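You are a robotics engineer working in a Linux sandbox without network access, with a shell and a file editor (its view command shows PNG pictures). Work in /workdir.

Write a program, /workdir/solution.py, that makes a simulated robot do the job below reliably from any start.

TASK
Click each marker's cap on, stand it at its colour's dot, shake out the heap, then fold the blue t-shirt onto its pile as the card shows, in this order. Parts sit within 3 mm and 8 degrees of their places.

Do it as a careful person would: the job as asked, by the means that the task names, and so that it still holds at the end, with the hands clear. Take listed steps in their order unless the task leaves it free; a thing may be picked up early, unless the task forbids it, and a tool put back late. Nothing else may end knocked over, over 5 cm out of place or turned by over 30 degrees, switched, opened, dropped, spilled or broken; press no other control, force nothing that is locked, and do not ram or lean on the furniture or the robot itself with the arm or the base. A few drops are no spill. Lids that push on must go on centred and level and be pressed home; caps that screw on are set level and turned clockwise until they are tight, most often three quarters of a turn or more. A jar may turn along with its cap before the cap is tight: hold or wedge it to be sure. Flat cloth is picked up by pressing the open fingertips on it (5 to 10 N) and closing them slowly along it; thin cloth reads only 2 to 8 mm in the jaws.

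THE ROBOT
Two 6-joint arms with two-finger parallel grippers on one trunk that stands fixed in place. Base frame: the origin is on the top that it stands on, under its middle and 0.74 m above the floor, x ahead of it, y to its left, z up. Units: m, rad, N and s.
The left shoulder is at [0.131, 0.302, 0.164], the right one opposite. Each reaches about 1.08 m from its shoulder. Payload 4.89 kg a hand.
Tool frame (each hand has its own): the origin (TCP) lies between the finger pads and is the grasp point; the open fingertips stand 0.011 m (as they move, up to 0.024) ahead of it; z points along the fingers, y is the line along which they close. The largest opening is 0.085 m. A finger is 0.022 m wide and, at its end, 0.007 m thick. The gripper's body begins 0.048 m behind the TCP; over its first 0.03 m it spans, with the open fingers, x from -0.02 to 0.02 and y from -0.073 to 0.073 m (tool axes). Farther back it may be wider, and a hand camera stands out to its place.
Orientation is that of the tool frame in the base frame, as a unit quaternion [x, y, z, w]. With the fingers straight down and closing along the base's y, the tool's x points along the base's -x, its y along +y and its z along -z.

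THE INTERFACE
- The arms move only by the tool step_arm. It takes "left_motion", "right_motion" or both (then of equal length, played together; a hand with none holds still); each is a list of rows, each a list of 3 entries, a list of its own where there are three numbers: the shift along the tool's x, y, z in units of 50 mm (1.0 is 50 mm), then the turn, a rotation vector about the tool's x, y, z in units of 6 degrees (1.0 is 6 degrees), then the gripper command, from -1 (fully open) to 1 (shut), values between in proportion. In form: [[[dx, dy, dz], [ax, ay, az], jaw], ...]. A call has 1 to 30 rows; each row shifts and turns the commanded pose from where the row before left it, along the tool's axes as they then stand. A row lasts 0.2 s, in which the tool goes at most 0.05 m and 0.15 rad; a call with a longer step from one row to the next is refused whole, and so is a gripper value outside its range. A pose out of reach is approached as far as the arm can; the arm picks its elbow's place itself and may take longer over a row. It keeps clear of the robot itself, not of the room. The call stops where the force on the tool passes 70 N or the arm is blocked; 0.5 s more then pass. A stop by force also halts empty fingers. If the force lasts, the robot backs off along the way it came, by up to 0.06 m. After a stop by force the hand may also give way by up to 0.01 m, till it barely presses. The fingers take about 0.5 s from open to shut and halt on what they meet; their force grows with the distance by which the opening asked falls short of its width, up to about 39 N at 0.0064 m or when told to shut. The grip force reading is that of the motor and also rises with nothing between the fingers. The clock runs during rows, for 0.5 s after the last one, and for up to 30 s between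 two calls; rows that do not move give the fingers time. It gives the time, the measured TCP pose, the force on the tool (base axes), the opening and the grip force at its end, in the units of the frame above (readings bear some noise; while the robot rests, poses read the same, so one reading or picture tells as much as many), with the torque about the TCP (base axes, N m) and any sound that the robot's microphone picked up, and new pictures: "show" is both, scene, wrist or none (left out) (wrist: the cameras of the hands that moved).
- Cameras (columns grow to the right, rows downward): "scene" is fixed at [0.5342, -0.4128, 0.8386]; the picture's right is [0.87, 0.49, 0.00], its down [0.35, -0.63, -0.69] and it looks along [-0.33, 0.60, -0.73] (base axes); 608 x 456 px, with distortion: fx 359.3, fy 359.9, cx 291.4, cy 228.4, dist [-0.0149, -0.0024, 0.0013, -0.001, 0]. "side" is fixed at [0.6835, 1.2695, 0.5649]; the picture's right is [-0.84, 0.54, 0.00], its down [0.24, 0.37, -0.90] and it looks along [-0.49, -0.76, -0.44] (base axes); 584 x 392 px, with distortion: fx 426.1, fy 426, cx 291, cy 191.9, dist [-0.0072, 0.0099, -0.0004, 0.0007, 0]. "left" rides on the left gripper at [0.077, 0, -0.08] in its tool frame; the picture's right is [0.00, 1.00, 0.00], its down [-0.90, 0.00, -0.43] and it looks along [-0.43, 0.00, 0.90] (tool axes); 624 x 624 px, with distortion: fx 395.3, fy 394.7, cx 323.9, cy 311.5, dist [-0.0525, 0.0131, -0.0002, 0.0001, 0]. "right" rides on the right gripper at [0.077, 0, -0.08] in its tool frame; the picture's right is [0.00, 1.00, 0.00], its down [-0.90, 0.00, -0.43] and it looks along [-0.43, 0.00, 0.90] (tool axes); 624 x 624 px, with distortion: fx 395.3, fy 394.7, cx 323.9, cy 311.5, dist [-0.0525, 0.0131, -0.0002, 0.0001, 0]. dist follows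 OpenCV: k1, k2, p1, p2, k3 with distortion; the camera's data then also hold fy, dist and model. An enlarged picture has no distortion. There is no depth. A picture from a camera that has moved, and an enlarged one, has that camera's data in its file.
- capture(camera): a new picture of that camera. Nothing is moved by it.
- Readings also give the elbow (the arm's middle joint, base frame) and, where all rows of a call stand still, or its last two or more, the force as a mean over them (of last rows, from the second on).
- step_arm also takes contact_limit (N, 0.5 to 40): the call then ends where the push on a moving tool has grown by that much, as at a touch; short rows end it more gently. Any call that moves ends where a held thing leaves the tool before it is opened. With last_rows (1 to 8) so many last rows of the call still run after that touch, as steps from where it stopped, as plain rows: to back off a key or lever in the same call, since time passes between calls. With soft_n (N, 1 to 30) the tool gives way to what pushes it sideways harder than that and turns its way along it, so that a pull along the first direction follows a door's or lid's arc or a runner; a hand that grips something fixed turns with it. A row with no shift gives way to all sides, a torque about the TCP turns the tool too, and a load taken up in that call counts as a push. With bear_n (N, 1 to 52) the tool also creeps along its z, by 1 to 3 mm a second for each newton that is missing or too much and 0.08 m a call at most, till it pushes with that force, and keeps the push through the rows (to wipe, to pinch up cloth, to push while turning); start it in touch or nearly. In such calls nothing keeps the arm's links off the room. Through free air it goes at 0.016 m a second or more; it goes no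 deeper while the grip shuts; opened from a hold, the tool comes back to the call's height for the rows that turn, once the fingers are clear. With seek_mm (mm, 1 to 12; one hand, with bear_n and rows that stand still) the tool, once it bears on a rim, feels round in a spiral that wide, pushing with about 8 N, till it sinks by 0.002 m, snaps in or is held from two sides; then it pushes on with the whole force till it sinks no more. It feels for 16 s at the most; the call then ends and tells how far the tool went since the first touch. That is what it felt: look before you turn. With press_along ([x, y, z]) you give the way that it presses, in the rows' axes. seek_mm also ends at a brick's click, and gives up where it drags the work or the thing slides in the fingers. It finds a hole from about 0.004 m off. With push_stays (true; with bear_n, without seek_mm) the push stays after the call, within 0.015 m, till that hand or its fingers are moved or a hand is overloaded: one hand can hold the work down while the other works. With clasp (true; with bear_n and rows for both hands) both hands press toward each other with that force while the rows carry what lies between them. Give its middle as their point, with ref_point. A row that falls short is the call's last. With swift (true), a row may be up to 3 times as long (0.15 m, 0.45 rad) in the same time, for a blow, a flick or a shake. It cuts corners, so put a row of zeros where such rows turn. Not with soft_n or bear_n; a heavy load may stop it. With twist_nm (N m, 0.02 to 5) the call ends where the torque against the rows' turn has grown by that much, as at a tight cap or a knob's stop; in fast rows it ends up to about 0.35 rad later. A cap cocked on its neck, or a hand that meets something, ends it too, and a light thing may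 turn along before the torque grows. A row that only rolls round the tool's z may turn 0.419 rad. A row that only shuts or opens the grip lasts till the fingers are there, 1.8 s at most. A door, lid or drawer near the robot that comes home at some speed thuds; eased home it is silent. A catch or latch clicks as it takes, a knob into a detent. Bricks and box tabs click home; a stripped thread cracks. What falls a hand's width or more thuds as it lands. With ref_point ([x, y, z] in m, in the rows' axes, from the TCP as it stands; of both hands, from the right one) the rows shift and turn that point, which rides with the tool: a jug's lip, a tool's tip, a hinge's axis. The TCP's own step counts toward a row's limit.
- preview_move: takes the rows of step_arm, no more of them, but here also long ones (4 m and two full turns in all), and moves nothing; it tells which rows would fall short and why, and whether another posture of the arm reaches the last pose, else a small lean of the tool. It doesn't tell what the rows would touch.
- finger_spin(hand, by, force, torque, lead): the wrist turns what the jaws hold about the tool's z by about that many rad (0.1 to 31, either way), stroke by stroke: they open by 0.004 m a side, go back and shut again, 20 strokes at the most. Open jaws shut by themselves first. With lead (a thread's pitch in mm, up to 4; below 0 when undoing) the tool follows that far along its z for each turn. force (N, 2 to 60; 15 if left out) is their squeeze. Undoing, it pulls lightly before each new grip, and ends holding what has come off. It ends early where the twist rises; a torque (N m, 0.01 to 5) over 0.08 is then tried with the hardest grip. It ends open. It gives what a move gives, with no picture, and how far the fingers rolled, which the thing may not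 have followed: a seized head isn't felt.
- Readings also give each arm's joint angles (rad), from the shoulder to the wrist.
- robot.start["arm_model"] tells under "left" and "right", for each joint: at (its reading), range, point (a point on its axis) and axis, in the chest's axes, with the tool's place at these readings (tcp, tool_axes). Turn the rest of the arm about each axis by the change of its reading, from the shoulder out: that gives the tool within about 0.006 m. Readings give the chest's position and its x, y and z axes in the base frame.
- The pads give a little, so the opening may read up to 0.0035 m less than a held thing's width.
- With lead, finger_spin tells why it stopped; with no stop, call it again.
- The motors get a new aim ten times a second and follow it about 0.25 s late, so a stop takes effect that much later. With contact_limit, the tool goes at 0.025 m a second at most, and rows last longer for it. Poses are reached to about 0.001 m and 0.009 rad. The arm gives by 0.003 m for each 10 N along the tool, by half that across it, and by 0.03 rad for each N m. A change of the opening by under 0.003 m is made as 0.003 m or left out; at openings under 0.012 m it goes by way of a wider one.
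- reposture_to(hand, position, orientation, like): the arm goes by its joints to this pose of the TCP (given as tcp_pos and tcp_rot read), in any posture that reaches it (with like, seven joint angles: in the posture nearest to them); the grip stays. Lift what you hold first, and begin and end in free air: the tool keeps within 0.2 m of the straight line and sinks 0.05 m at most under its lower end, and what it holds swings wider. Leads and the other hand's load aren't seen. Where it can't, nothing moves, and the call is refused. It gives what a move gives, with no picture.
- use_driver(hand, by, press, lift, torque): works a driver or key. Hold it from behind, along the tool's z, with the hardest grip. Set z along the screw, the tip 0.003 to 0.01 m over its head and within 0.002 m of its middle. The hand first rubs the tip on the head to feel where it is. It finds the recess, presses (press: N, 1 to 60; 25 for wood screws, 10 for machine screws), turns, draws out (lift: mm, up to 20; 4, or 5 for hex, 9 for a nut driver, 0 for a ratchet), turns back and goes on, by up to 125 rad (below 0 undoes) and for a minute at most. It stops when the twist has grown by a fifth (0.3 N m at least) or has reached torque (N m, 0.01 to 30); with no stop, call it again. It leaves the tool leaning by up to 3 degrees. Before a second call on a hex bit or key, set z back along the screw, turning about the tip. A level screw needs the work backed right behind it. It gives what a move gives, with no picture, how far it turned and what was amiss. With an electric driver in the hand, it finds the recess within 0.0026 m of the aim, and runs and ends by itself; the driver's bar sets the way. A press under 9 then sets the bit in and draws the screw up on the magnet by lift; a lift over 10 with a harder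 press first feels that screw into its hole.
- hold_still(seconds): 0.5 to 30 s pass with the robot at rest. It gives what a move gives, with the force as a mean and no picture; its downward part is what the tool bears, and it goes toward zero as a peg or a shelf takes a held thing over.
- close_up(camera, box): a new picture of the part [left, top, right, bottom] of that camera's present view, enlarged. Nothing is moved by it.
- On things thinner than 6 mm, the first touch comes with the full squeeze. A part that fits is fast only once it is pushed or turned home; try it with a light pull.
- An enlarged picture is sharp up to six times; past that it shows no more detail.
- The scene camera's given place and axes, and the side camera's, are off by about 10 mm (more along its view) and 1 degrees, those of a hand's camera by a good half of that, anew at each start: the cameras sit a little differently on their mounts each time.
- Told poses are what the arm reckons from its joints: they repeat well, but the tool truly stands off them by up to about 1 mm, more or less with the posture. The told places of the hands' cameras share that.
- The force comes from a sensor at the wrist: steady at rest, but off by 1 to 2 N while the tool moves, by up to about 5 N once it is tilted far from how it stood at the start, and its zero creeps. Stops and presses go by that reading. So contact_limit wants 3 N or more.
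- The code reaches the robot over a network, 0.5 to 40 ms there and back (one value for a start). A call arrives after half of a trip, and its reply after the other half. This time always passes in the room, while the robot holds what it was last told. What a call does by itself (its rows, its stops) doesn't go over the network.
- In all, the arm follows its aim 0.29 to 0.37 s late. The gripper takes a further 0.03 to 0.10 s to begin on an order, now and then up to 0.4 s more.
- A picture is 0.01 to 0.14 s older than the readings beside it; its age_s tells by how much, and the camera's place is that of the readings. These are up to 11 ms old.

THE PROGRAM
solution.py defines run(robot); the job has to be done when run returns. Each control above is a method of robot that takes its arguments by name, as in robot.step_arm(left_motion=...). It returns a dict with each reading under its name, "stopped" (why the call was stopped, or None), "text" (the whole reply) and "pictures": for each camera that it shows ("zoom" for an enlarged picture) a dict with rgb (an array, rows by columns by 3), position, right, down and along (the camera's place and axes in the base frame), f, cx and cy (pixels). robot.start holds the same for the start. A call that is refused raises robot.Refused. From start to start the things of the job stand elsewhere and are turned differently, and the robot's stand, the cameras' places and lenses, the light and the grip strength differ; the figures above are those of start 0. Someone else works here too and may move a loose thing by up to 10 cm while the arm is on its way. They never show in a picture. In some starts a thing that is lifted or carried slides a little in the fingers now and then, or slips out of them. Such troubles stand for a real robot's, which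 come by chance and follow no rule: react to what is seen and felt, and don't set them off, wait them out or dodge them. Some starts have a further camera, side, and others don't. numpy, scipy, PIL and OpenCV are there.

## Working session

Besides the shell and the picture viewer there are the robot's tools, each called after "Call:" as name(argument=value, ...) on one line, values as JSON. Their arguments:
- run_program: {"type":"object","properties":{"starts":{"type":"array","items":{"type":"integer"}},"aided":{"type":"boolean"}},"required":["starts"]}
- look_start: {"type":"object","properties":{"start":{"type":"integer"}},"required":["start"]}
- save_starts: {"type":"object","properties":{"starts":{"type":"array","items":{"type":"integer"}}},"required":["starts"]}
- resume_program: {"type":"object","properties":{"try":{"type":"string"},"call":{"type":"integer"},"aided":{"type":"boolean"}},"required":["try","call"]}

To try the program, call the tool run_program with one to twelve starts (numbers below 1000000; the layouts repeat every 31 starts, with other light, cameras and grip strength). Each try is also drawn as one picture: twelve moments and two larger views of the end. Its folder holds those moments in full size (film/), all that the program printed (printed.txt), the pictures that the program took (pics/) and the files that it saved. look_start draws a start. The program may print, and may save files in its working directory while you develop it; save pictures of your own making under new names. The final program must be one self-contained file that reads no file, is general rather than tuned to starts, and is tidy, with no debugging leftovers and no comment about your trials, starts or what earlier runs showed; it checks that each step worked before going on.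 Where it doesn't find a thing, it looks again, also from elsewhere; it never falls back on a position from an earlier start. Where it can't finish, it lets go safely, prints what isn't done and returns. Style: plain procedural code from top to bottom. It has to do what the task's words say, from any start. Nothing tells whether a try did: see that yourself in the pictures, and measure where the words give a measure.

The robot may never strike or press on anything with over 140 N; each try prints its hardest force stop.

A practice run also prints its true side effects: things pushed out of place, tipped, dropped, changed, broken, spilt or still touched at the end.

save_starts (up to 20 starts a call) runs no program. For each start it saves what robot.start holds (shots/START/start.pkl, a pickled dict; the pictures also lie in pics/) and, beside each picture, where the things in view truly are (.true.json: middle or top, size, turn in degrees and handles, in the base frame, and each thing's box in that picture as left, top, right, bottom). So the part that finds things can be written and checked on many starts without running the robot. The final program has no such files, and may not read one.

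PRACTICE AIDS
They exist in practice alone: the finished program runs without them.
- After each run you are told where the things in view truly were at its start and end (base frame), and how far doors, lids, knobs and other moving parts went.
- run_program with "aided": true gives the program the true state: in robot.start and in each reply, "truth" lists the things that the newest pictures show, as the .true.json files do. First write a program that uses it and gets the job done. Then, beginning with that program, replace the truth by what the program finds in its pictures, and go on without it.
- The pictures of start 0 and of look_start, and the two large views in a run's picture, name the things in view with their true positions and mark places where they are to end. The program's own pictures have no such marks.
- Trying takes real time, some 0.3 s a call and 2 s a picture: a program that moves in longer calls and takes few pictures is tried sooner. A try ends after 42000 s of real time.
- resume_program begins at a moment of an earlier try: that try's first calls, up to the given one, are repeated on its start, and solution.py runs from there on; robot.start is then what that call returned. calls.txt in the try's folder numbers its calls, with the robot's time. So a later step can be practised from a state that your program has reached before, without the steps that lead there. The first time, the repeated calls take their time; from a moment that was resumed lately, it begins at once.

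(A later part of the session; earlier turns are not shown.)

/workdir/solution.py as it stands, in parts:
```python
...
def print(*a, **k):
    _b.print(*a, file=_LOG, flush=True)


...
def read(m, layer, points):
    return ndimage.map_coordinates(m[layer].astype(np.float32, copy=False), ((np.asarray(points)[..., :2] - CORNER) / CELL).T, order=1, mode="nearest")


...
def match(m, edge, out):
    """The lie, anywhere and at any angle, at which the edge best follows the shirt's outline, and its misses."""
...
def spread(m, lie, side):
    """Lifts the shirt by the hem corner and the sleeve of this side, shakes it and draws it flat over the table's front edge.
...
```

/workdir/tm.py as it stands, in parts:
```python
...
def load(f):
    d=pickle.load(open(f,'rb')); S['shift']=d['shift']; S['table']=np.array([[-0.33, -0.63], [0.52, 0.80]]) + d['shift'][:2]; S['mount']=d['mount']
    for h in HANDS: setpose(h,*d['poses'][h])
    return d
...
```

View /workdir/tmp/a.png

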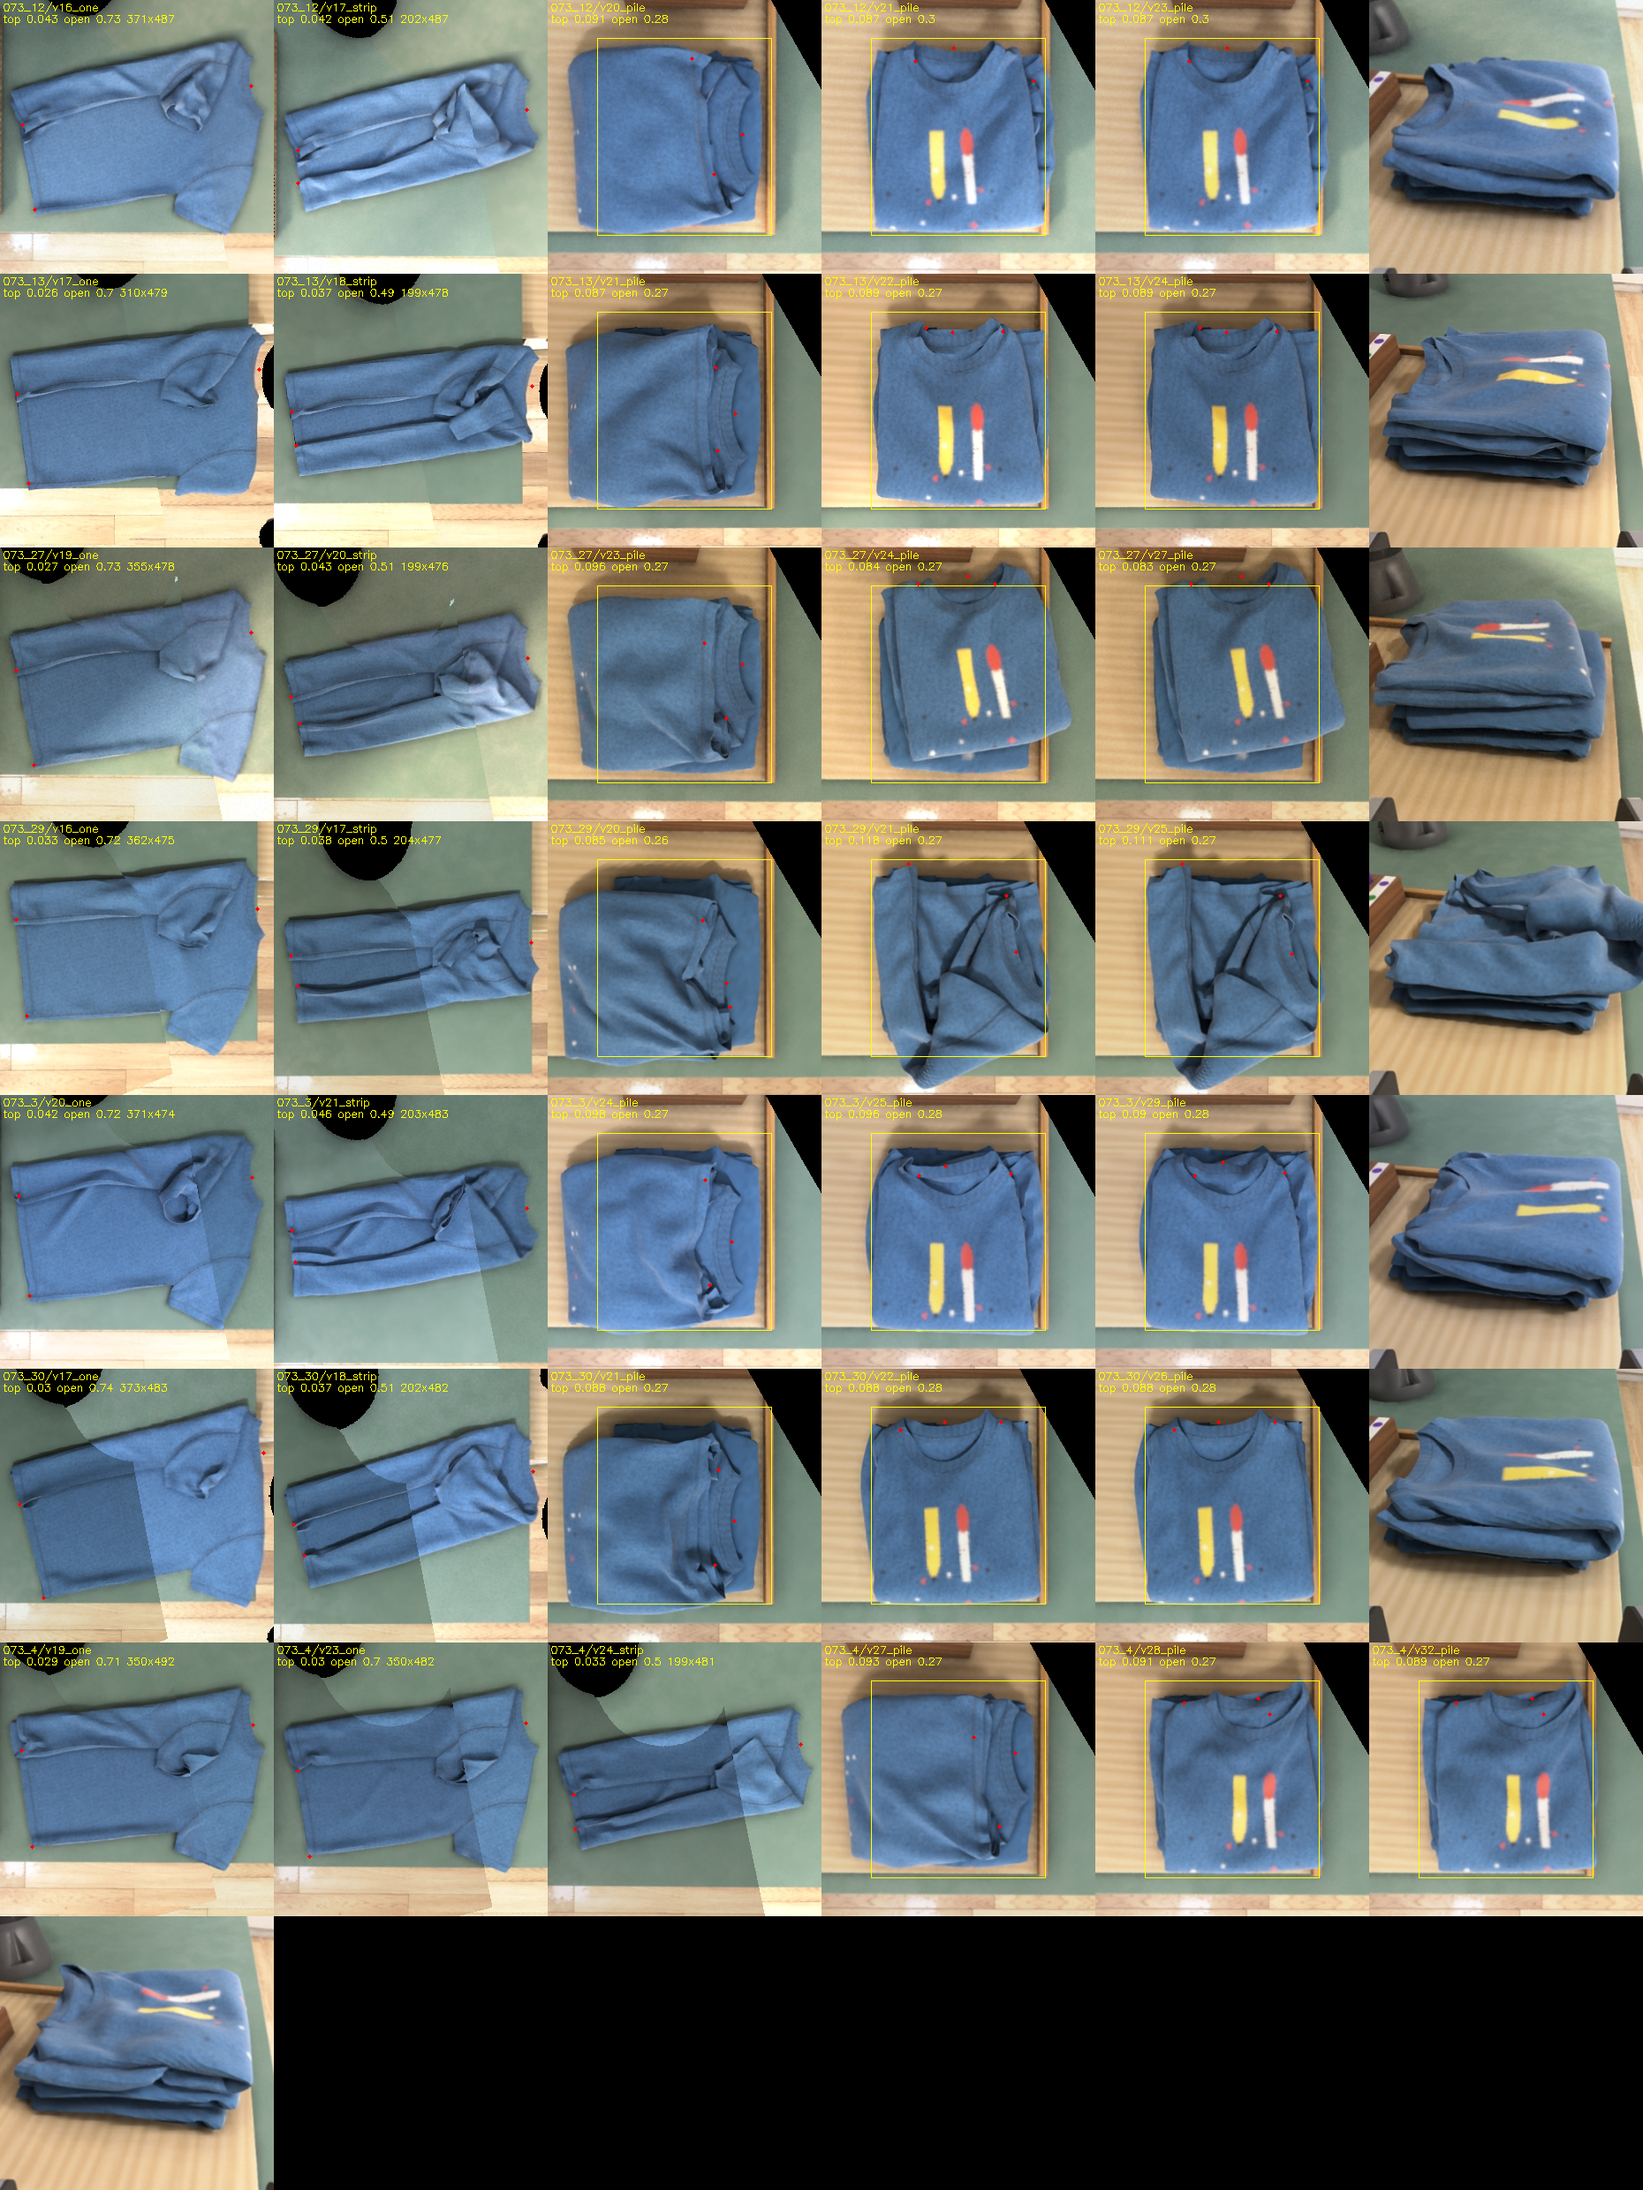

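```bash
cd /workdir && ls runs/073_start17 && grep -o '^\[[a-z]*.* t=[0-9.]* wall=[0-9]*' runs/073_start12/log.txt | sed 's/\[\([a-z]*\).*t=/\1 /' | tail -22; for s in 17 22; do echo == $s; grep -n -A8 'pinch r' runs/073_start$s/log.txt | cut -c1-260 | head -14; done; tail -30 runs/073_start22/calls.txt | cut -c1-200
```

```text
calls.txt
film
film.png
log.txt
pics
printed.txt
solution.py
v01_survey.pkl
v02_mouth.pkl
v03_mouth.pkl
v04_survey.pkl
v05_mouth.pkl
v06_mouth.pkl
v07_carry.pkl
v08_carry.pkl
v09_carry.pkl
v10_carry.pkl
v11_bare.pkl
v12_heap.pkl
v13_hang.pkl
v14_tail.pkl
v15_stuck.pkl
v16_hang.pkl
v17_tail.pkl
v18_diag.pkl
v19_flat.pkl
v20_hang.pkl
v21_tail.pkl
heap 498.2 wall=677
pinch 514.1 wall=1028
hang 528.3 wall=1277
tail 536.7 wall=1486
pinch 551.5 wall=1901
diag 583.5 wall=2339
pinch 600.9 wall=2521
flat 624.5 wall=2814
pinch 636.0 wall=2907
one 648.5 wall=3037
pinch 663.4 wall=3158
strip 676.1 wall=3251
bare 678.5 wall=3254
pinch 695.1 wall=3324
pinch 706.2 wall=3479
dragged 712.3 wall=3568
pile 737.1 wall=3918
pinch 764.1 wall=4138
pile 792.1 wall=4619
stereo 797.4 wall=4625
pile 801.5 wall=4631
slid 822.5 wall=4656
== 17
116:[pinch r[20. 15.] cost 3] t=540.5 wall=1944 | l [0.258, 0.676, 0.148] F[0.3, -0.3, -0.5] w0.0054 | r [0.49, 0.334, 0.028] F[-0.8, -0.2, 9.3] w0.0041
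117-STUCK the shirt slipped out of the fingers ['fold_shirt', 'shake_out', 'follow']
118-[stuck] t=579.8 wall=2472 | l [-0.099, 0.901, 0.301] F[0.2, -0.1, -0.7] w0.0847 | r [0.32, 0.33, 0.39] F[0.6, -1.0, -0.9] w0.0853
119-   truth stuck {'corners': [[0.454, 0.292, 0.017], [0.434, 0.449, 0.003], [0.263, 0.406, 0.003], [0.322, 0.258, 0.022]], 'top_z': 0.095, 'own_corners': [[0.437, 0.284, 0.006], [0.27, 0.38, 0.022], [0.362, 0.28, 0.004], [0.336, 0.421, 0.001]], 'lies_open': 
120-open [-0.001  0.344  5.869] [0.347 0.34  1.815] 0.00 print 0.0 | 1 139 0.59 | -1 335 0.52
121-[pinch l[49.  0.] cost 6] t=599.6 wall=2688 | l [0.375, 0.256, 0.028] F[-0.6, 0.9, 8.3] w0.0024 | r [0.419, -0.06, 0.278] F[0.4, -1.0, -0.7] w0.0853
122-[hang] t=611.2 wall=2892 | l [0.373, 0.366, 0.68] F[-0.2, -0.2, -1.5] w0.0024 | r [0.267, -0.025, 0.378] F[1.7, -3.6, -2.8] w0.0853
123-   truth hang {'corners': [[0.452, 0.352, 0.271], [0.41, 0.459, 0.182], [0.281, 0.378, 0.425], [0.35, 0.308, 0.229]], 'top_z': 0.665, 'own_corners': [[0.421, 0.433, 0.134], [0.38, 0.422, 0.311], [0.383, 0.341, 0.636], [0.393, 0.34, 0.15]], 'lies_open': 0.0
124-[tail] t=619.9 wall=3043 | l [0.258, 0.679, 0.221] F[0.1, -0.9, -0.5] w0.0024 | r [0.369, 0.32, 0.262] F[0.2, -0.8, -1.0] w0.0853
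--
126:[pinch r[12.  0.] cost 5] t=635.3 wall=3229 | l [0.257, 0.68, 0.221] F[0.2, -1.0, -0.7] w0.0024 | r [0.389, 0.317, 0.027] F[-0.6, 2.2, 10.4] w0.0020
127-length 0.5260000000000004 span 0.5077232170372371
128-[diag] t=675.3 wall=3486 | l [-0.1, 0.9, 0.3] F[-0.3, -0.1, -0.6] w0.0847 | r [0.32, 0.33, 0.392] F[0.6, -0.8, -0.4] w0.0847
129-   truth diag {'corners': [[0.515, 0.58, 0.006], [0.277, 0.822, -0.006], [-0.016, 0.605, 0.002], [0.347, 0.293, 0.011]], 'top_z': 0.026, 'own_corners': [[0.515, 0.58, 0.006], [0.274, 0.819, -0.013], [-0.003, 0.603, 0.013], [0.342, 0.309, 0.004]], 'lies_ope
== 22
124:[pinch r[26. 15.] cost 21] t=570.9 wall=1872 | l [0.258, 0.776, 0.156] F[-0.1, -0.2, 0.1] w0.0044 | r [0.486, 0.421, 0.028] F[-2.0, 0.9, 9.4] w0.0028
125-STUCK the shirt slipped out of the fingers ['fold_shirt', 'shake_out', 'follow']
126-Setback: the arms have no room for a move with the shirt.
127-STUCK the arms have no room for a move with the shirt ['put_shirt_down', 'plan', 'plan'] 587.5
128-[stuck] t=604.7 wall=2261 | l [-0.101, 0.899, 0.302] F[-0.4, 0.0, 0.6] w0.0852 | r [0.331, 0.363, 0.376] F[0.2, -0.3, -0.6] w0.0852
129-   truth stuck {'corners': [[0.695, 0.409, -0.724], [0.573, 0.53, -0.713], [0.422, 0.37, -0.73], [0.592, 0.271, -0.722]], 'top_z': -0.645, 'own_corners': [[0.574, 0.524, -0.712], [0.665, 0.422, -0.72], [0.422, 0.37, -0.73], [0.472, 0.442, -0.726]], 'lies_o
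130-[stereo] t=610.7 wall=2268 | l [-0.1, 0.9, 0.3] F[0.2, -0.3, 0.1] w0.0852 | r [0.477, 0.181, 0.273] F[1.8, 1.9, -0.1] w0.0852
131-   truth stereo {'corners': [[0.695, 0.409, -0.724], [0.573, 0.53, -0.713], [0.422, 0.37, -0.73], [0.592, 0.271, -0.722]], 'top_z': -0.645, 'own_corners': [[0.574, 0.524, -0.712], [0.665, 0.422, -0.72], [0.422, 0.37, -0.73], [0.472, 0.442, -0.726]], 'lies_
132-[heap] t=614.5 wall=2273 | l [0.072, 1.068, 0.249] F[-0.9, -0.4, 0.5] w0.0852 | r [0.42, 0.041, 0.28] F[0.6, 0.1, -0.4] w0.0852
435 792.1 s step_arm
436 792.1 s capture
437 794.4 s step_arm
438 796.1 s step_arm
439 799.2 s step_arm
440 801.2 s step_arm
441 801.3 s capture
442 803.4 s step_arm
443 803.4 s capture
444 807.9 s step_arm
445 811.2 s step_arm
446 812.4 s step_arm
447 816.9 s step_arm
448 818.4 s step_arm
449 819.5 s step_arm
450 823.4 s step_arm
451 823.4 s capture
452 825.5 s step_arm
453 825.5 s capture
454 827.0 s step_arm
455 827.0 s capture
456 827.9 s step_arm
457 827.9 s capture
458 828.8 s step_arm
459 828.9 s capture
460 829.8 s step_arm
461 829.8 s capture
462 831.6 s step_arm
463 833.3 s step_arm
464 836.6 s step_arm
```

```bash
cd /workdir && cat src/kin.py
```

```text
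FIXED = np.array([[[0.085, -0.217, 0], [0.485, 0.213, 0.009]], [[0.083, -0.217, 0], [0.487, -0.206, 0.021]], [[0.083, 0.202, 0], [0.487, 0.213, 0.021]],
                  [[0.093, 0.023, 0], [0.161, 0.193, BLOCK_TOP]], [[0.22, -0.032, 0], [0.475, 0.19, 0.052]]])
# For each part of an arm, from the shoulder to the fingers: its count of spheres, their radius, and the radius that the robot itself keeps clear.
LINKS = np.array([(3, 0.074, 0.093), (8, 0.06, 0.072), (2, 0.064, 0.089), (10, 0.048, 0.05), (4, 0.046, 0.053), (2, 0.046, 0.053), (6, 0.044, 0.043),
                  (2, 0.028, 0.022), (2, 0.018, 0.018), (1, 0.012, 0.03)])
ARM_RADII, GUARD_RADII = np.repeat(LINKS[:, 1:], LINKS[:, 0].astype(int), axis=0).T
OWN_GUARDS = GUARD_RADII[:, None] + GUARD_RADII
GUARDS = OWN_GUARDS + 0.005
GUARDS[:29, [34, -1]] += 0.028
GUARDS = np.maximum(GUARDS, GUARDS.T)
OWN_GUARDS[26] += 0.009


def dot(a, b):
    return (a * b).sum(-1, keepdims=True)


def arm(hand, p, R):
    """The arm's posture for tool poses: its last joint's angle, its margin to the joint limits, and the middles of spheres that cover it."""
    mirror = vec(1, 1 if hand == "right" else -1, 1)
    x, y, z, p = R[..., 0] * mirror, R[..., 1] * mirror, R[..., 2] * mirror, p * mirror
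    wrist = p - 0.242 * z
    to_x, to_y = dot(wrist - ARM_BASE, X), dot(wrist - ARM_BASE, Y)
    swing = np.arctan2(to_y, to_x) - np.arcsin(np.minimum(1.0, 0.134 / np.hypot(to_x, to_y)))
    out, side = np.cos(swing) * X + np.sin(swing) * Y, np.cos(swing) * Y - np.sin(swing) * X
    link = np.cross(z, side)
    link = link / np.sqrt(dot(link, link) + 1e-12)
    knuckle = wrist - 0.1 * link
    far, high = dot(knuckle - ARM_BASE, out), dot(knuckle - ARM_BASE, Z)
    bend = np.arccos(np.clip((far ** 2 + high ** 2 - 0.425 ** 2 - 0.392 ** 2) / (2 * 0.425 * 0.392), -1, 1))
    lift = np.arctan2(far, high) - np.arctan2(0.392 * np.sin(bend), 0.425 + 0.392 * np.cos(bend))
    pitch = lift + bend + np.arctan2(dot(link, Z), dot(link, out))
    roll = np.arctan2(dot(x, np.cross(link, z)), -dot(x, link))
    margins = [bend - 0.3, 2.8 - bend, lift + 1.6, pitch + 1.1, 4.7 - pitch, np.arccos(np.minimum(np.abs(dot(z, side)), 1)) - 0.3, 3.0 - np.abs(roll),
               swing + 2.85, np.hypot(to_x, to_y) - 0.15]
    upper = np.sin(lift) * out + np.cos(lift) * Z
    elbow = ARM_BASE + 0.425 * upper
    links = [(ARM_BASE + 0.065 * side, ARM_BASE + 0.143 * side), (ARM_BASE - 0.035 * upper + 0.149 * side, elbow + 0.01 * upper + 0.1 * side),
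             (elbow - 0.01 * upper + 0.08 * side, elbow - 0.028 * upper + 0.16 * side), (elbow + 0.005 * side, knuckle - 0.13 * side), (knuckle - 0.135 * side, knuckle - 0.01 * side),
             (knuckle + 0.025 * link, knuckle + 0.068 * link), (wrist - 0.025 * z, wrist + 0.16 * z), (p + 0.04 * x - 0.10 * z, p + 0.08 * x - 0.095 * z),
             (p - 0.055 * y - 0.052 * z, p + 0.055 * y - 0.052 * z), (p, p)]
    middles = np.concatenate([np.linspace(a, b, int(n), axis=-2) for (a, b), n in zip(links, LINKS[:, 0])], axis=-2) * mirror
    return roll[..., 0] * mirror[1], np.min(margins, axis=0)[..., 0], middles


def hand_balls(p, R, width):
    """Spheres that cover the fingers, the gripper's body and its camera."""
    tip, half = tip_ahead(width), width / 2
    finger = [(x * (0.011 - r), half + r, tip - back, r) for back, r in [(0.0036, 0.0036), (0.011, 0.004), (0.02, 0.006), (0.032, 0.008)] for x in (-1, 0, 1)]
    finger += [(0, half + 0.016, tip - 0.05, 0.014), (0, 0.04 + 0.3 * half, -0.055, 0.02), (0, 0.02, -0.07, 0.022)]
    balls = np.array(finger + [(x, -y, z, r) for x, y, z, r in finger] + [(0, 0, -0.11, 0.044), (0, 0, -0.16, 0.044), (0.08, 0, -0.09, 0.028), (0.05, 0, -0.10, 0.025)])
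    return p[..., None, :] + balls[:, :3] @ np.swapaxes(R, -1, -2), balls[:, 3]


def boxes():
    placed = FIXED + S["shift"]
    placed[3] += S["block moved"]
    placed[4] += S["pile moved"]
    return placed


def clutter(centres, radii, but=(), tall=False):
    """How far these spheres keep from the table and from what is on it, or only from the tall things."""
    x, y, z = np.moveaxis(centres, -1, 0)
    outside = np.maximum(boxes()[:, 0] - centres[..., None, :], centres[..., None, :] - boxes()[:, 1])
    far = [(np.linalg.norm(np.maximum(outside, 0), axis=-1) + np.minimum(outside.max(-1), 0)).min(-1)]
    if not tall:
        far += [z + 0.04 * (y > S["table"][1, 1] + radii), np.hypot(x, y) - np.where(z < 0.14, 0.056, 0.03), np.hypot(x - ARM_BASE[0], np.abs(y) + ARM_BASE[1]) - 0.08]
    for key, rod in S["rods"].items():
        if key not in but and (rod["kind"] == "standing" or not tall):
            reach = rod["length"] / 2 - 0.005
            along = np.clip(dot(centres - rod["centre"], rod["axis"]), -reach, reach + 0.03 * (rod["kind"] == "marker"))
            far.append(np.linalg.norm(centres - rod["centre"] - along * rod["axis"], axis=-1) - 0.01)
    return (np.min(far, axis=0) - radii).min(-1)


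def apart(c, d, guards=GUARDS):
    """The gap between two sets of spheres; by default, those of the two arms."""
    squares = dot(c, c) + np.swapaxes(dot(d, d), -1, -2) - 2 * c @ np.swapaxes(d, -1, -2)
    return (np.sqrt(np.maximum(squares, 0)) - guards).min((-1, -2))


def gaps(margin, c):
    """How far an arm keeps from its limits, the walls, the table, the things on it, itself and the robot's fixed parts."""
    (x, y, z), r, (low, high) = np.moveaxis(c[..., :-1, :], -1, 0), ARM_RADII[:-1], S["table"]
    bases = np.hypot(np.hypot(x - ARM_BASE[0], np.abs(y) + ARM_BASE[1]), np.maximum(z - 0.18, 0)) - r - 0.072 - 0.034 * (np.arange(len(r)) == 34)
    around = np.min([x - low[0], y - low[1], z + 0.04 * (y > high[1] + r), np.hypot(x, y) - np.where(z - r / 2 < 0.12, 0.055, 0.028)], axis=0) - r
    itself = apart(c[..., 26:, :], c[..., :11, :], OWN_GUARDS[26:, :11])
    return np.min([margin / 2, around.min(-1), bases[..., 20:].min(-1), clutter(c[..., :-1, :], r, tall=True), itself], axis=0)


def room(hand, p, R, other=None):
    _, margin, c = arm(hand, p, R)
    return np.minimum(gaps(margin, c), apart(c, arm(OTHER[hand], *(other or pose(OTHER[hand]))[:2])[2]))


def stacked(poses):
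    return np.array([q[0] for q in poses]), np.array([q[1] for q in poses])


def sweep(hand, a, b, n):
    """n poses from a to b on a straight line; the tool rolls the way round that its last joint allows."""
    (p, R), (q, Q) = a[:2], b[:2]
    first, last = arm(hand, p, R)[0], arm(hand, q, Q)[0]
    lean = np.cross(R[:, 2], Q[:, 2])
    angle = math.atan2(np.linalg.norm(lean), R[:, 2] @ Q[:, 2])
    parts = np.arange(1, n + 1) / n
    poses = [(p + (q - p) * t, spin(lean, angle * t) @ R) for t in parts]
    rolls = first + (last - first) * parts - arm(hand, *stacked(poses))[0]
    return [(place, axes @ spin(Z, roll), *b[2:]) for (place, axes), roll in zip(poses, rolls)]


def route(hand, now, stops):
    """Rows from a pose through the stops, short enough for the tool's speed."""
    path = []
    for stop in stops:
        n = rows_between(now, stop, 0.048, 0.14)
        while True:
            leg = sweep(hand, now, stop, n)
            if all(rows_between(a, b, 0.049, 0.148) == 1 for a, b in zip([now] + leg, leg)) or n > 90:
                break
            n += max(1, n // 4)
        path, now = path + leg, stop
    return path


def leeway(hand, poses, other):
    """For each pose, the room that the arm has and how far the hand keeps from the things on the table."""
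    p, R = stacked(poses)
    return np.minimum(room(hand, p, R, other), clutter(*hand_balls(p, R, max(opening(hand), *poses[-1][2:], 0))))


def free_way(hand, start, goal, other, high):
    """Rows through free air between two poses: straight if there is room, else by ever wider detours. None if there is no way."""
    enough = min(0.015, max(leeway(hand, [start, goal], other).min(), 0) - 0.003)
    best, dice, (halfway, axes) = (enough - 0.008, None), np.random.default_rng(0), sweep(hand, start, goal[:2], 2)[0]
    for wide in [0, *np.linspace(0.04, 0.45, 150)]:
        level, back = high + dice.uniform(0, wide / 2), dice.choice([0, min(wide, 0.1)])
        first, last = ([(at(p - back * R[:, 2], level), R, *width)] * bool(p[2] < level - 0.002) for p, R, *width in (start[:2], goal))
        place = halfway + wide * unit(dice.normal(size=3))
        middle = [(at(place, max(place[2], level)), spin(dice.normal(size=3), dice.uniform(0, 1.5 * wide)) @ axes)] * bool(wide)
        if wide and leeway(hand, middle, other)[0] < enough:
            continue
        path = route(hand, start, first + middle + last + [goal])
        best = max(best, (leeway(hand, path, other).min(), path), key=lambda b: b[0])
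        if best[0] >= enough:
            break
    return best[1]


def travel(hand, p, R, *width, high=0.0):
    path = free_way(hand, pose(hand), (np.array(p, float), R, *width), pose(OTHER[hand]), high)
    if path is None:
        raise Stuck(f"the {hand} arm finds no free way")
    return play({hand: path})


def rest():
    return vec(0.42, -0.06, 0.28) + S["shift"], tool(130, 10)


def approach(goals):
    """The hands through free air to their poses: together if there is room, else one after the other."""
    paths = {h: route(h, pose(h), [g]) for h, g in goals.items()}
    if len(paths) == 2:
        count = max(len(p) for p in paths.values())
        paths = {h: p + p[-1:] * (count - len(p)) for h, p in paths.items()}
        if min(leeway(h, paths[h], stacked(paths[OTHER[h]])).min() for h in HANDS) > 0.01:
            return play(paths)
    moves = sorted(goals.items(), key=lambda move: -min(room(move[0], *move[1][:2]), 0.03))
    for order in [moves, moves[::-1], [("right", rest())] + sorted(moves, key=lambda move: move[0])][:len(moves) * 2 - 1]:
        now, paths = {h: pose(h) for h in HANDS}, []
        for hand, goal in order:
            paths.append(room(hand, *goal[:2], now[OTHER[hand]]) > 0 and free_way(hand, now[hand], goal, now[OTHER[hand]], 0.08))
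            now[hand] = goal
            if not paths[-1]:
                break
        else:
            return [play({hand: path}) for (hand, _), path in zip(order, paths)]
    raise Stuck("the arms find no free way")
```

```bash
cd /workdir && awk '$2>538 && $2<582' runs/073_start17/calls.txt | tr '\n' ';'; echo; awk '$2>568 && $2<606' runs/073_start22/calls.txt | tr '\n' ';'; echo; awk '$2>549 && $2<586' runs/073_start12/calls.txt | tr '\n' ';'; echo; ls runs/073_start22/film; grep -l "left the tool" runs/0[5-7]*/log.txt | tr '\n' ' '; echo; grep -l "slipped" runs/0[4-7]*/log.txt | tr '\n' ' '; ONLY=tail,diag,stuck W=6 python all.py 073_start0 073_start17 073_start22 073_start25 073_start12 073_start27
```

```text
265 540.5 s step_arm;266 545.4 s step_arm;267 550.3 s step_arm;268 552.8 s step_arm;269 557.2 s step_arm;270 562.5 s step_arm;271 565.5 s step_arm;272 572.1 s step_arm;273 573.2 s step_arm;274 573.2 s capture;275 577.2 s step_arm;276 579.8 s step_arm;277 579.8 s capture;
294 570.9 s step_arm;295 575.7 s step_arm;296 581.3 s step_arm;297 583.9 s step_arm;298 587.5 s step_arm;299 589.9 s step_arm;300 596.6 s step_arm;301 599.3 s step_arm;302 599.3 s capture;303 602.2 s step_arm;304 604.7 s step_arm;305 604.7 s capture;
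262 549.8 s step_arm;263 551.5 s step_arm;264 555.3 s step_arm;265 560.8 s step_arm;266 561.7 s step_arm;267 563.5 s step_arm;268 569.6 s step_arm;269 571.5 s step_arm;270 578.2 s step_arm;271 579.2 s step_arm;272 579.3 s capture;273 583.5 s step_arm;274 583.5 s capture;
00_0s.png
01_36s.png
02_65s.png
03_100s.png
04_145s.png
05_187s.png
06_271s.png
07_341s.png
08_475s.png
09_654s.png
10_726s.png
11_837s.png
runs/066_start1/log.txt runs/066_start20/log.txt runs/066_start6/log.txt runs/069_start7/log.txt runs/071_start23/log.txt runs/071_start3/log.txt runs/072_start23/log.txt runs/073_start30/log.txt 
runs/069_start2/log.txt runs/073_start17/log.txt runs/073_start22/log.txt 
```

View /workdir/tmp/a.png

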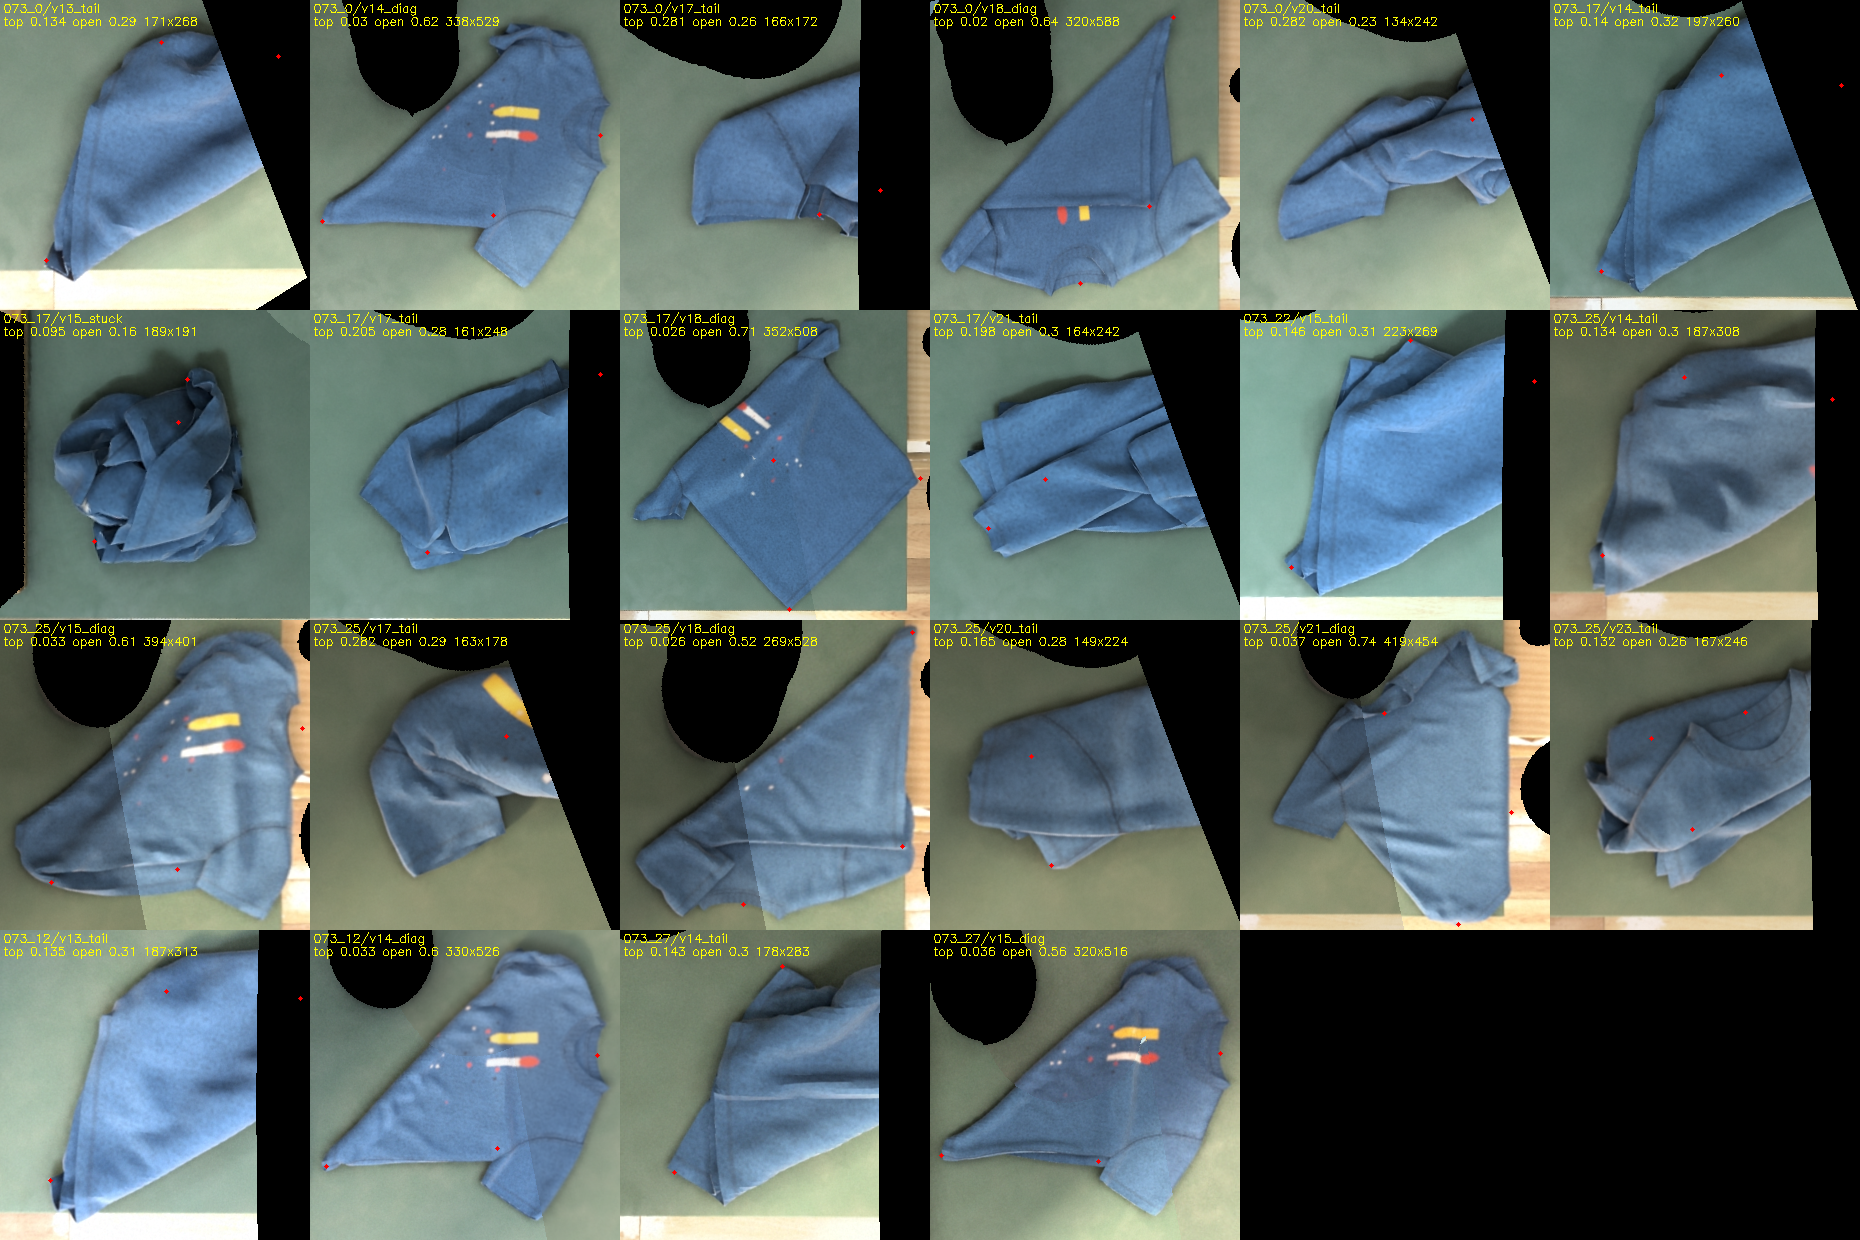

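```bash
cd /workdir && cat > t50.py <<'E'
from tsee import *
import re,os
rows=[]
for d in sorted(glob.glob('runs/0[5-7]*')):
    if not os.path.exists(d+'/log.txt'): continue
    L=open(d+'/log.txt').read().splitlines(); last=None
    for l in L:
        if m:=re.match(r'\[pinch r\[[^l]*\] t=.*l (\[.*?\]) F.*r (\[.*?\]) F',l): last=(np.array(eval(m[1])),np.array(eval(m[2])))
        if (m:=re.match(r'length ([\d.]+) span ([\d.]+)',l)) and last:
            a,b=last; rows.append((np.linalg.norm((a-b)[:2]),a[2]-b[2],float(m[1]),float(m[2]))); last=None
R=np.array(rows); print(len(R))
for cols in ([0,1],[0,1,2],[2]):
    A=np.c_[R[:,cols],np.ones(len(R))]; x=np.linalg.lstsq(A,R[:,3],rcond=None)[0]; e=R[:,3]-A@x; print(cols,x,e.std(),np.sort(e).round(3))
for d in sorted(glob.glob('runs/0[5-7]*')):
    fs=sorted(glob.glob(d+'/v*_flat.pkl'))
    if not fs: continue
    src=open(d+'/solution.py').read(); m=re.search(r'def spread.*?(cuff_hold\(.*?\))',src,re.S)
    out=[]
    for f in fs:
        p=pickle.load(open(f,'rb')); t=p['truth']
        if not t: continue
        c=np.array(t['own_corners'])[:,:2]; n=np.array(t['neck'][:2])
        out.append(f"{t['lies_open']}/{np.linalg.norm(n-c[:2].mean(0)):.3f}/{np.linalg.norm(c[0]-c[1]):.3f}")
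    print(d[5:],m and m[1],f"{p['shift'][1]:.2f}",*out)
E
python t50.py
```

```text
68
[0, 1] [0.685 0.909 0.094] 0.01519361745946491 [-0.032 -0.032 -0.029 -0.029 -0.027 -0.026 -0.025 -0.024 -0.018 -0.018 -0.017 -0.016 -0.014 -0.013 -0.013 -0.012 -0.012 -0.011 -0.011 -0.01  -0.01  -0.008 -0.007 -0.003 -0.002 -0.002 -0.002 -0.002
 -0.001 -0.001 -0.001 -0.    -0.    -0.     0.     0.002  0.004  0.005  0.006  0.007  0.008  0.008  0.009  0.009  0.01   0.01   0.01   0.01   0.011  0.011  0.011  0.011  0.012  0.013  0.014  0.014
  0.015  0.015  0.016  0.016  0.016  0.016  0.019  0.02   0.022  0.022  0.023  0.034]
[0, 1, 2] [ 0.689  0.936 -0.025  0.1  ] 0.015192122063045642 [-0.032 -0.031 -0.029 -0.029 -0.027 -0.026 -0.025 -0.024 -0.018 -0.018 -0.017 -0.016 -0.014 -0.013 -0.013 -0.012 -0.012 -0.012 -0.011 -0.01  -0.01  -0.008 -0.007 -0.003 -0.002 -0.002 -0.002 -0.002
 -0.002 -0.001 -0.001 -0.001 -0.    -0.     0.     0.002  0.004  0.005  0.006  0.007  0.008  0.008  0.009  0.009  0.01   0.01   0.01   0.01   0.011  0.011  0.011  0.011  0.011  0.013  0.014  0.015
  0.015  0.015  0.015  0.016  0.016  0.016  0.019  0.02   0.022  0.022  0.023  0.034]
[2] [0.654 0.188] 0.020231236975975037 [-0.068 -0.062 -0.039 -0.038 -0.029 -0.027 -0.025 -0.023 -0.02  -0.019 -0.019 -0.018 -0.014 -0.013 -0.013 -0.013 -0.012 -0.012 -0.011 -0.011 -0.01  -0.009 -0.006 -0.006 -0.005 -0.005 -0.004 -0.002
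 -0.002 -0.002 -0.     0.002  0.003  0.003  0.004  0.004  0.005  0.005  0.006  0.006  0.006  0.009  0.009  0.009  0.009  0.011  0.011  0.011  0.012  0.013  0.013  0.014  0.014  0.018  0.018  0.019
  0.019  0.019  0.02   0.021  0.024  0.026  0.027  0.027  0.028  0.031  0.032  0.032]
066_start1 cuff_hold(m, lie, side, 0.345) 0.00 0.93/0.453/0.331
066_start13 cuff_hold(m, lie, side, 0.345) -0.10 0.95/0.469/0.334
066_start20 cuff_hold(m, lie, side, 0.345) -0.00 0.94/0.451/0.336
066_start3 cuff_hold(m, lie, side, 0.345) 0.05 0.91/0.446/0.298 0.97/0.457/0.319
066_start4 cuff_hold(m, lie, side, 0.345) 0.10 0.97/0.458/0.334
066_start6 cuff_hold(m, lie, side, 0.345) -0.00 0.83/0.414/0.271
066_start9 cuff_hold(m, lie, side, 0.345) 0.10 0.97/0.460/0.328
068_start1 cuff_hold(m, lie, side, 0.345) -0.00 0.96/0.455/0.333
068_start10 cuff_hold(m, lie, side, 0.345) 0.10 0.97/0.464/0.347
068_start12 cuff_hold(m, lie, side, 0.345) 0.05 0.94/0.461/0.294
068_start13 cuff_hold(m, lie, side, 0.345) -0.10 0.95/0.455/0.350
068_start14 cuff_hold(m, lie, side, 0.345) -0.10 0.91/0.443/0.318
068_start17 cuff_hold(m, lie, side, 0.345) 0.00 0.92/0.438/0.317 0.95/0.451/0.336
068_start20 cuff_hold(m, lie, side, 0.345) 0.00 0.92/0.446/0.314 0.92/0.446/0.314 0.92/0.446/0.314 0.92/0.446/0.314
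068_start29 cuff_hold(m, lie, side, 0.345) -0.05 0.88/0.426/0.280 0.94/0.441/0.322
068_start3 cuff_hold(m, lie, side, 0.345) 0.05 0.91/0.423/0.301 0.96/0.444/0.330
068_start4 cuff_hold(m, lie, side, 0.345) 0.10 0.95/0.449/0.325
068_start6 cuff_hold(m, lie, side, 0.345) -0.00 0.92/0.437/0.302 0.91/0.434/0.286
068_start9 cuff_hold(m, lie, side, 0.345) 0.10 0.98/0.466/0.320
069_start0 cuff_hold(m, lie, side, 0.345) -0.00 0.97/0.466/0.338
069_start11 cuff_hold(m, lie, side, 0.345) 0.10 0.28/0.103/0.243 0.28/0.103/0.243 0.28/0.103/0.243 0.28/0.103/0.243 0.28/0.103/0.243 0.28/0.103/0.243
069_start15 cuff_hold(m, lie, side, 0.345) -0.00 0.96/0.460/0.331
069_start2 cuff_hold(m, lie, side, 0.345) 0.05 0.85/0.422/0.249 0.87/0.432/0.256 0.93/0.437/0.314 0.7/0.444/0.218
069_start21 cuff_hold(m, lie, side, 0.345) -0.10 0.91/0.432/0.320
069_start22 cuff_hold(m, lie, side, 0.345) 0.10 0.92/0.452/0.327 0.93/0.424/0.337 0.86/0.423/0.346 0.9/0.420/0.349
069_start25 cuff_hold(m, lie, side, 0.345) -0.10 0.9/0.433/0.309 0.92/0.440/0.299 0.92/0.439/0.303 0.87/0.415/0.295
069_start5 cuff_hold(m, lie, side, 0.345) -0.00 0.97/0.463/0.339
069_start7 cuff_hold(m, lie, side, 0.345) 0.00 0.98/0.469/0.347 0.77/0.475/0.191 0.77/0.475/0.191 0.85/0.367/0.346 0.98/0.463/0.350
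069_start8 cuff_hold(m, lie, side, 0.345) 0.10 0.86/0.428/0.274 0.88/0.429/0.274 0.86/0.406/0.296 0.86/0.398/0.288
070_start11 cuff_hold(m, lie, side, 0.345) 0.10 0.83/0.320/0.351 0.9/0.399/0.350 0.97/0.457/0.333
070_start16 cuff_hold(m, lie, side, 0.345) -0.00 0.96/0.459/0.351
070_start19 cuff_hold(m, lie, side, 0.345) 0.10 0.88/0.448/0.269
070_start2 cuff_hold(m, lie, side, 0.345) 0.05 0.95/0.452/0.313
070_start21 cuff_hold(m, lie, side, 0.345) -0.10 0.91/0.444/0.295
070_start22 cuff_hold(m, lie, side, 0.345) 0.10 0.97/0.467/0.342 0.76/0.364/0.347
070_start23 cuff_hold(m, lie, side, 0.345) 0.10 0.98/0.464/0.340
070_start24 cuff_hold(m, lie, side, 0.345) 0.05 0.84/0.334/0.326 0.93/0.448/0.343 0.84/0.329/0.336 0.91/0.408/0.342 0.85/0.330/0.337
070_start25 cuff_hold(m, lie, side, 0.345) -0.10 0.94/0.457/0.301
070_start8 cuff_hold(m, lie, side, 0.345) 0.10 0.94/0.458/0.287 0.93/0.444/0.332 0.88/0.377/0.340
073_start0 cuff_hold(m, lie, side, 0.345) -0.00 0.8/0.299/0.343
073_start10 cuff_hold(m, lie, side, 0.345) 0.10 0.92/0.427/0.340 0.81/0.313/0.344 0.95/0.452/0.331
073_start12 cuff_hold(m, lie, side, 0.345) 0.05 0.97/0.464/0.321
073_start13 cuff_hold(m, lie, side, 0.345) -0.10 0.94/0.457/0.332
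073_start17 cuff_hold(m, lie, side, 0.345) -0.00 0.8/0.395/0.339
073_start27 cuff_hold(m, lie, side, 0.345) 0.10 0.96/0.462/0.338
073_start29 cuff_hold(m, lie, side, 0.345) -0.05 0.94/0.459/0.314
073_start3 cuff_hold(m, lie, side, 0.345) 0.05 0.94/0.453/0.324
073_start30 cuff_hold(m, lie, side, 0.345) 0.00 0.97/0.468/0.350
073_start4 cuff_hold(m, lie, side, 0.345) 0.10 0.96/0.458/0.335 0.8/0.319/0.329 0.96/0.452/0.338
```

```bash
cd /workdir && for r in 068_start1 069_start0 070_start2; do echo "== $r"; awk '/^def spread/,/^def smooth|^def find_heap/' runs/$r/solution.py | sed -n '4,22p' | cut -c1-230; done; ls runs | sed 's/_.*//' | uniq -c | tail -32 | tr '\n' ' '
```

```text
== 068_start1
    goal = best_lie()
    up, out = ways(goal)
    (cuff, off_cuff), hem = cuff_hold(m, lie, side, 0.345), hem_hold(m, lie, side)
    front, end = over_the_edge(0, 0.37)["right"], on_shirt(goal, 0.014, -0.16)
    stops = [(front, flat(93 * DEG), 90, 0), (at(front, 0.14), flat(95 * DEG), 90, 0), (at(end + 0.33 * out, 0.10), up, 60, 0),
             (at(end + 0.2 * out, 0.06), up, 25, 0), (at(end + 0.06 * out, 0.035), up, 8, 0.008), (at(end, 0.007), up, 0, 0.015)]
    tracks, turn = {}, (goal[2] - lie[2]) / DEG
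    for hand, spot, far, turned in [("right", hem, 0, turn), ("left", cuff, 1, turn + 70 * (side > 0))]:
        points = [np.r_[p + far * ((0.365 - eased) * along + (0.075 + eased) * (math.sin(slope * DEG) * Z - math.cos(slope * DEG) * out)), turned * min(1, (k + 1) / 3)]
                  for k, (p, along, slope, eased) in enumerate(stops)]
        free = spot + clear_of_shoulder([(hem + cuff) / 2])
        tracks[hand] = [spot, free, at(free + 0.03 * X, 0.22)] + stroked(points, -0.03 * out)
    legs = pinch(tracks, {"right": side * ways(lie)[1], "left": off_cuff})
    follow(legs[:3])
    shake(HANDS, 0.09, 2)
    lay(legs[3:], 0.048)


def find_heap():
== 069_start0
    goal = best_lie()
    up, out = ways(goal)
    (cuff, off_cuff), hem = cuff_hold(m, lie, side, 0.345), hem_hold(m, lie, side)
    front, end = over_the_edge(0, 0.37)["right"], on_shirt(goal, 0.014, -0.16)
    stops = [(front, flat(93 * DEG), 90, 0), (at(front, 0.14), flat(95 * DEG), 90, 0), (at(end + 0.33 * out, 0.10), up, 60, 0),
             (at(end + 0.2 * out, 0.06), up, 25, 0), (at(end + 0.06 * out, 0.035), up, 8, 0.008), (at(end, 0.007), up, 0, 0.015)]
    tracks, turn = {}, (goal[2] - lie[2]) / DEG
    for hand, spot, far, turned in [("right", hem, 0, turn), ("left", cuff, 1, turn + 70 * (side > 0))]:
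        points = [np.r_[p + far * ((0.365 - eased) * along + (0.075 + eased) * (math.sin(slope * DEG) * Z - math.cos(slope * DEG) * out)), turned * min(1, (k + 1) / 3)]
                  for k, (p, along, slope, eased) in enumerate(stops)]
        free = spot + clear_of_shoulder([(hem + cuff) / 2])
        tracks[hand] = [spot, free, at(free + 0.03 * X, 0.22)] + stroked(points, -0.03 * out)
    legs = pinch(tracks, {"right": side * ways(lie)[1], "left": off_cuff})
    follow(legs[:3])
    shake(HANDS, 0.09, 2)
    lay(legs[3:], 0.048)


def find_heap():
== 070_start2
    goal = best_lie()
    up, out = ways(goal)
    (cuff, off_cuff), hem = cuff_hold(m, lie, side, 0.345), hem_hold(m, lie, side)
    front, end = over_the_edge(0, 0.37)["right"], on_shirt(goal, 0.014, -0.16)
    stops = [(front, flat(93 * DEG), 90, 0), (at(front, 0.14), flat(95 * DEG), 90, 0), (at(end + 0.33 * out, 0.10), up, 60, 0),
             (at(end + 0.2 * out, 0.06), up, 25, 0), (at(end + 0.06 * out, 0.035), up, 8, 0.008), (at(end, 0.007), up, 0, 0.015)]
    tracks, turn = {}, (goal[2] - lie[2]) / DEG
    for hand, spot, far, turned in [("right", hem, 0, turn), ("left", cuff, 1, turn + 70 * (side > 0))]:
        points = [np.r_[p + far * ((0.365 - eased) * along + (0.075 + eased) * (math.sin(slope * DEG) * Z - math.cos(slope * DEG) * out)), turned * min(1, (k + 1) / 3)]
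                  for k, (p, along, slope, eased) in enumerate(stops)]
        free = spot + clear_of_shoulder([(hem + cuff) / 2])
        tracks[hand] = [spot, free, at(free + 0.03 * X, 0.22)] + stroked(points, -0.03 * out)
    legs = pinch(tracks, {"right": side * ways(lie)[1], "left": off_cuff})
    follow(legs[:3])
    shake(HANDS, 0.09, 2)
    lay(legs[3:], 0.048)


def smooth(m, lie):
      1 042       1 043       1 044       1 045       1 046       1 047       1 048       1 049       1 050       1 051       1 052       1 053       1 054       1 055       1 056       1 057       1 058       1 059       1 060       1 061       1 062       1 063       1 064       1 065       8 066       1 067      12 068      12 069      12 070      12 071       8 072      12 073 
```

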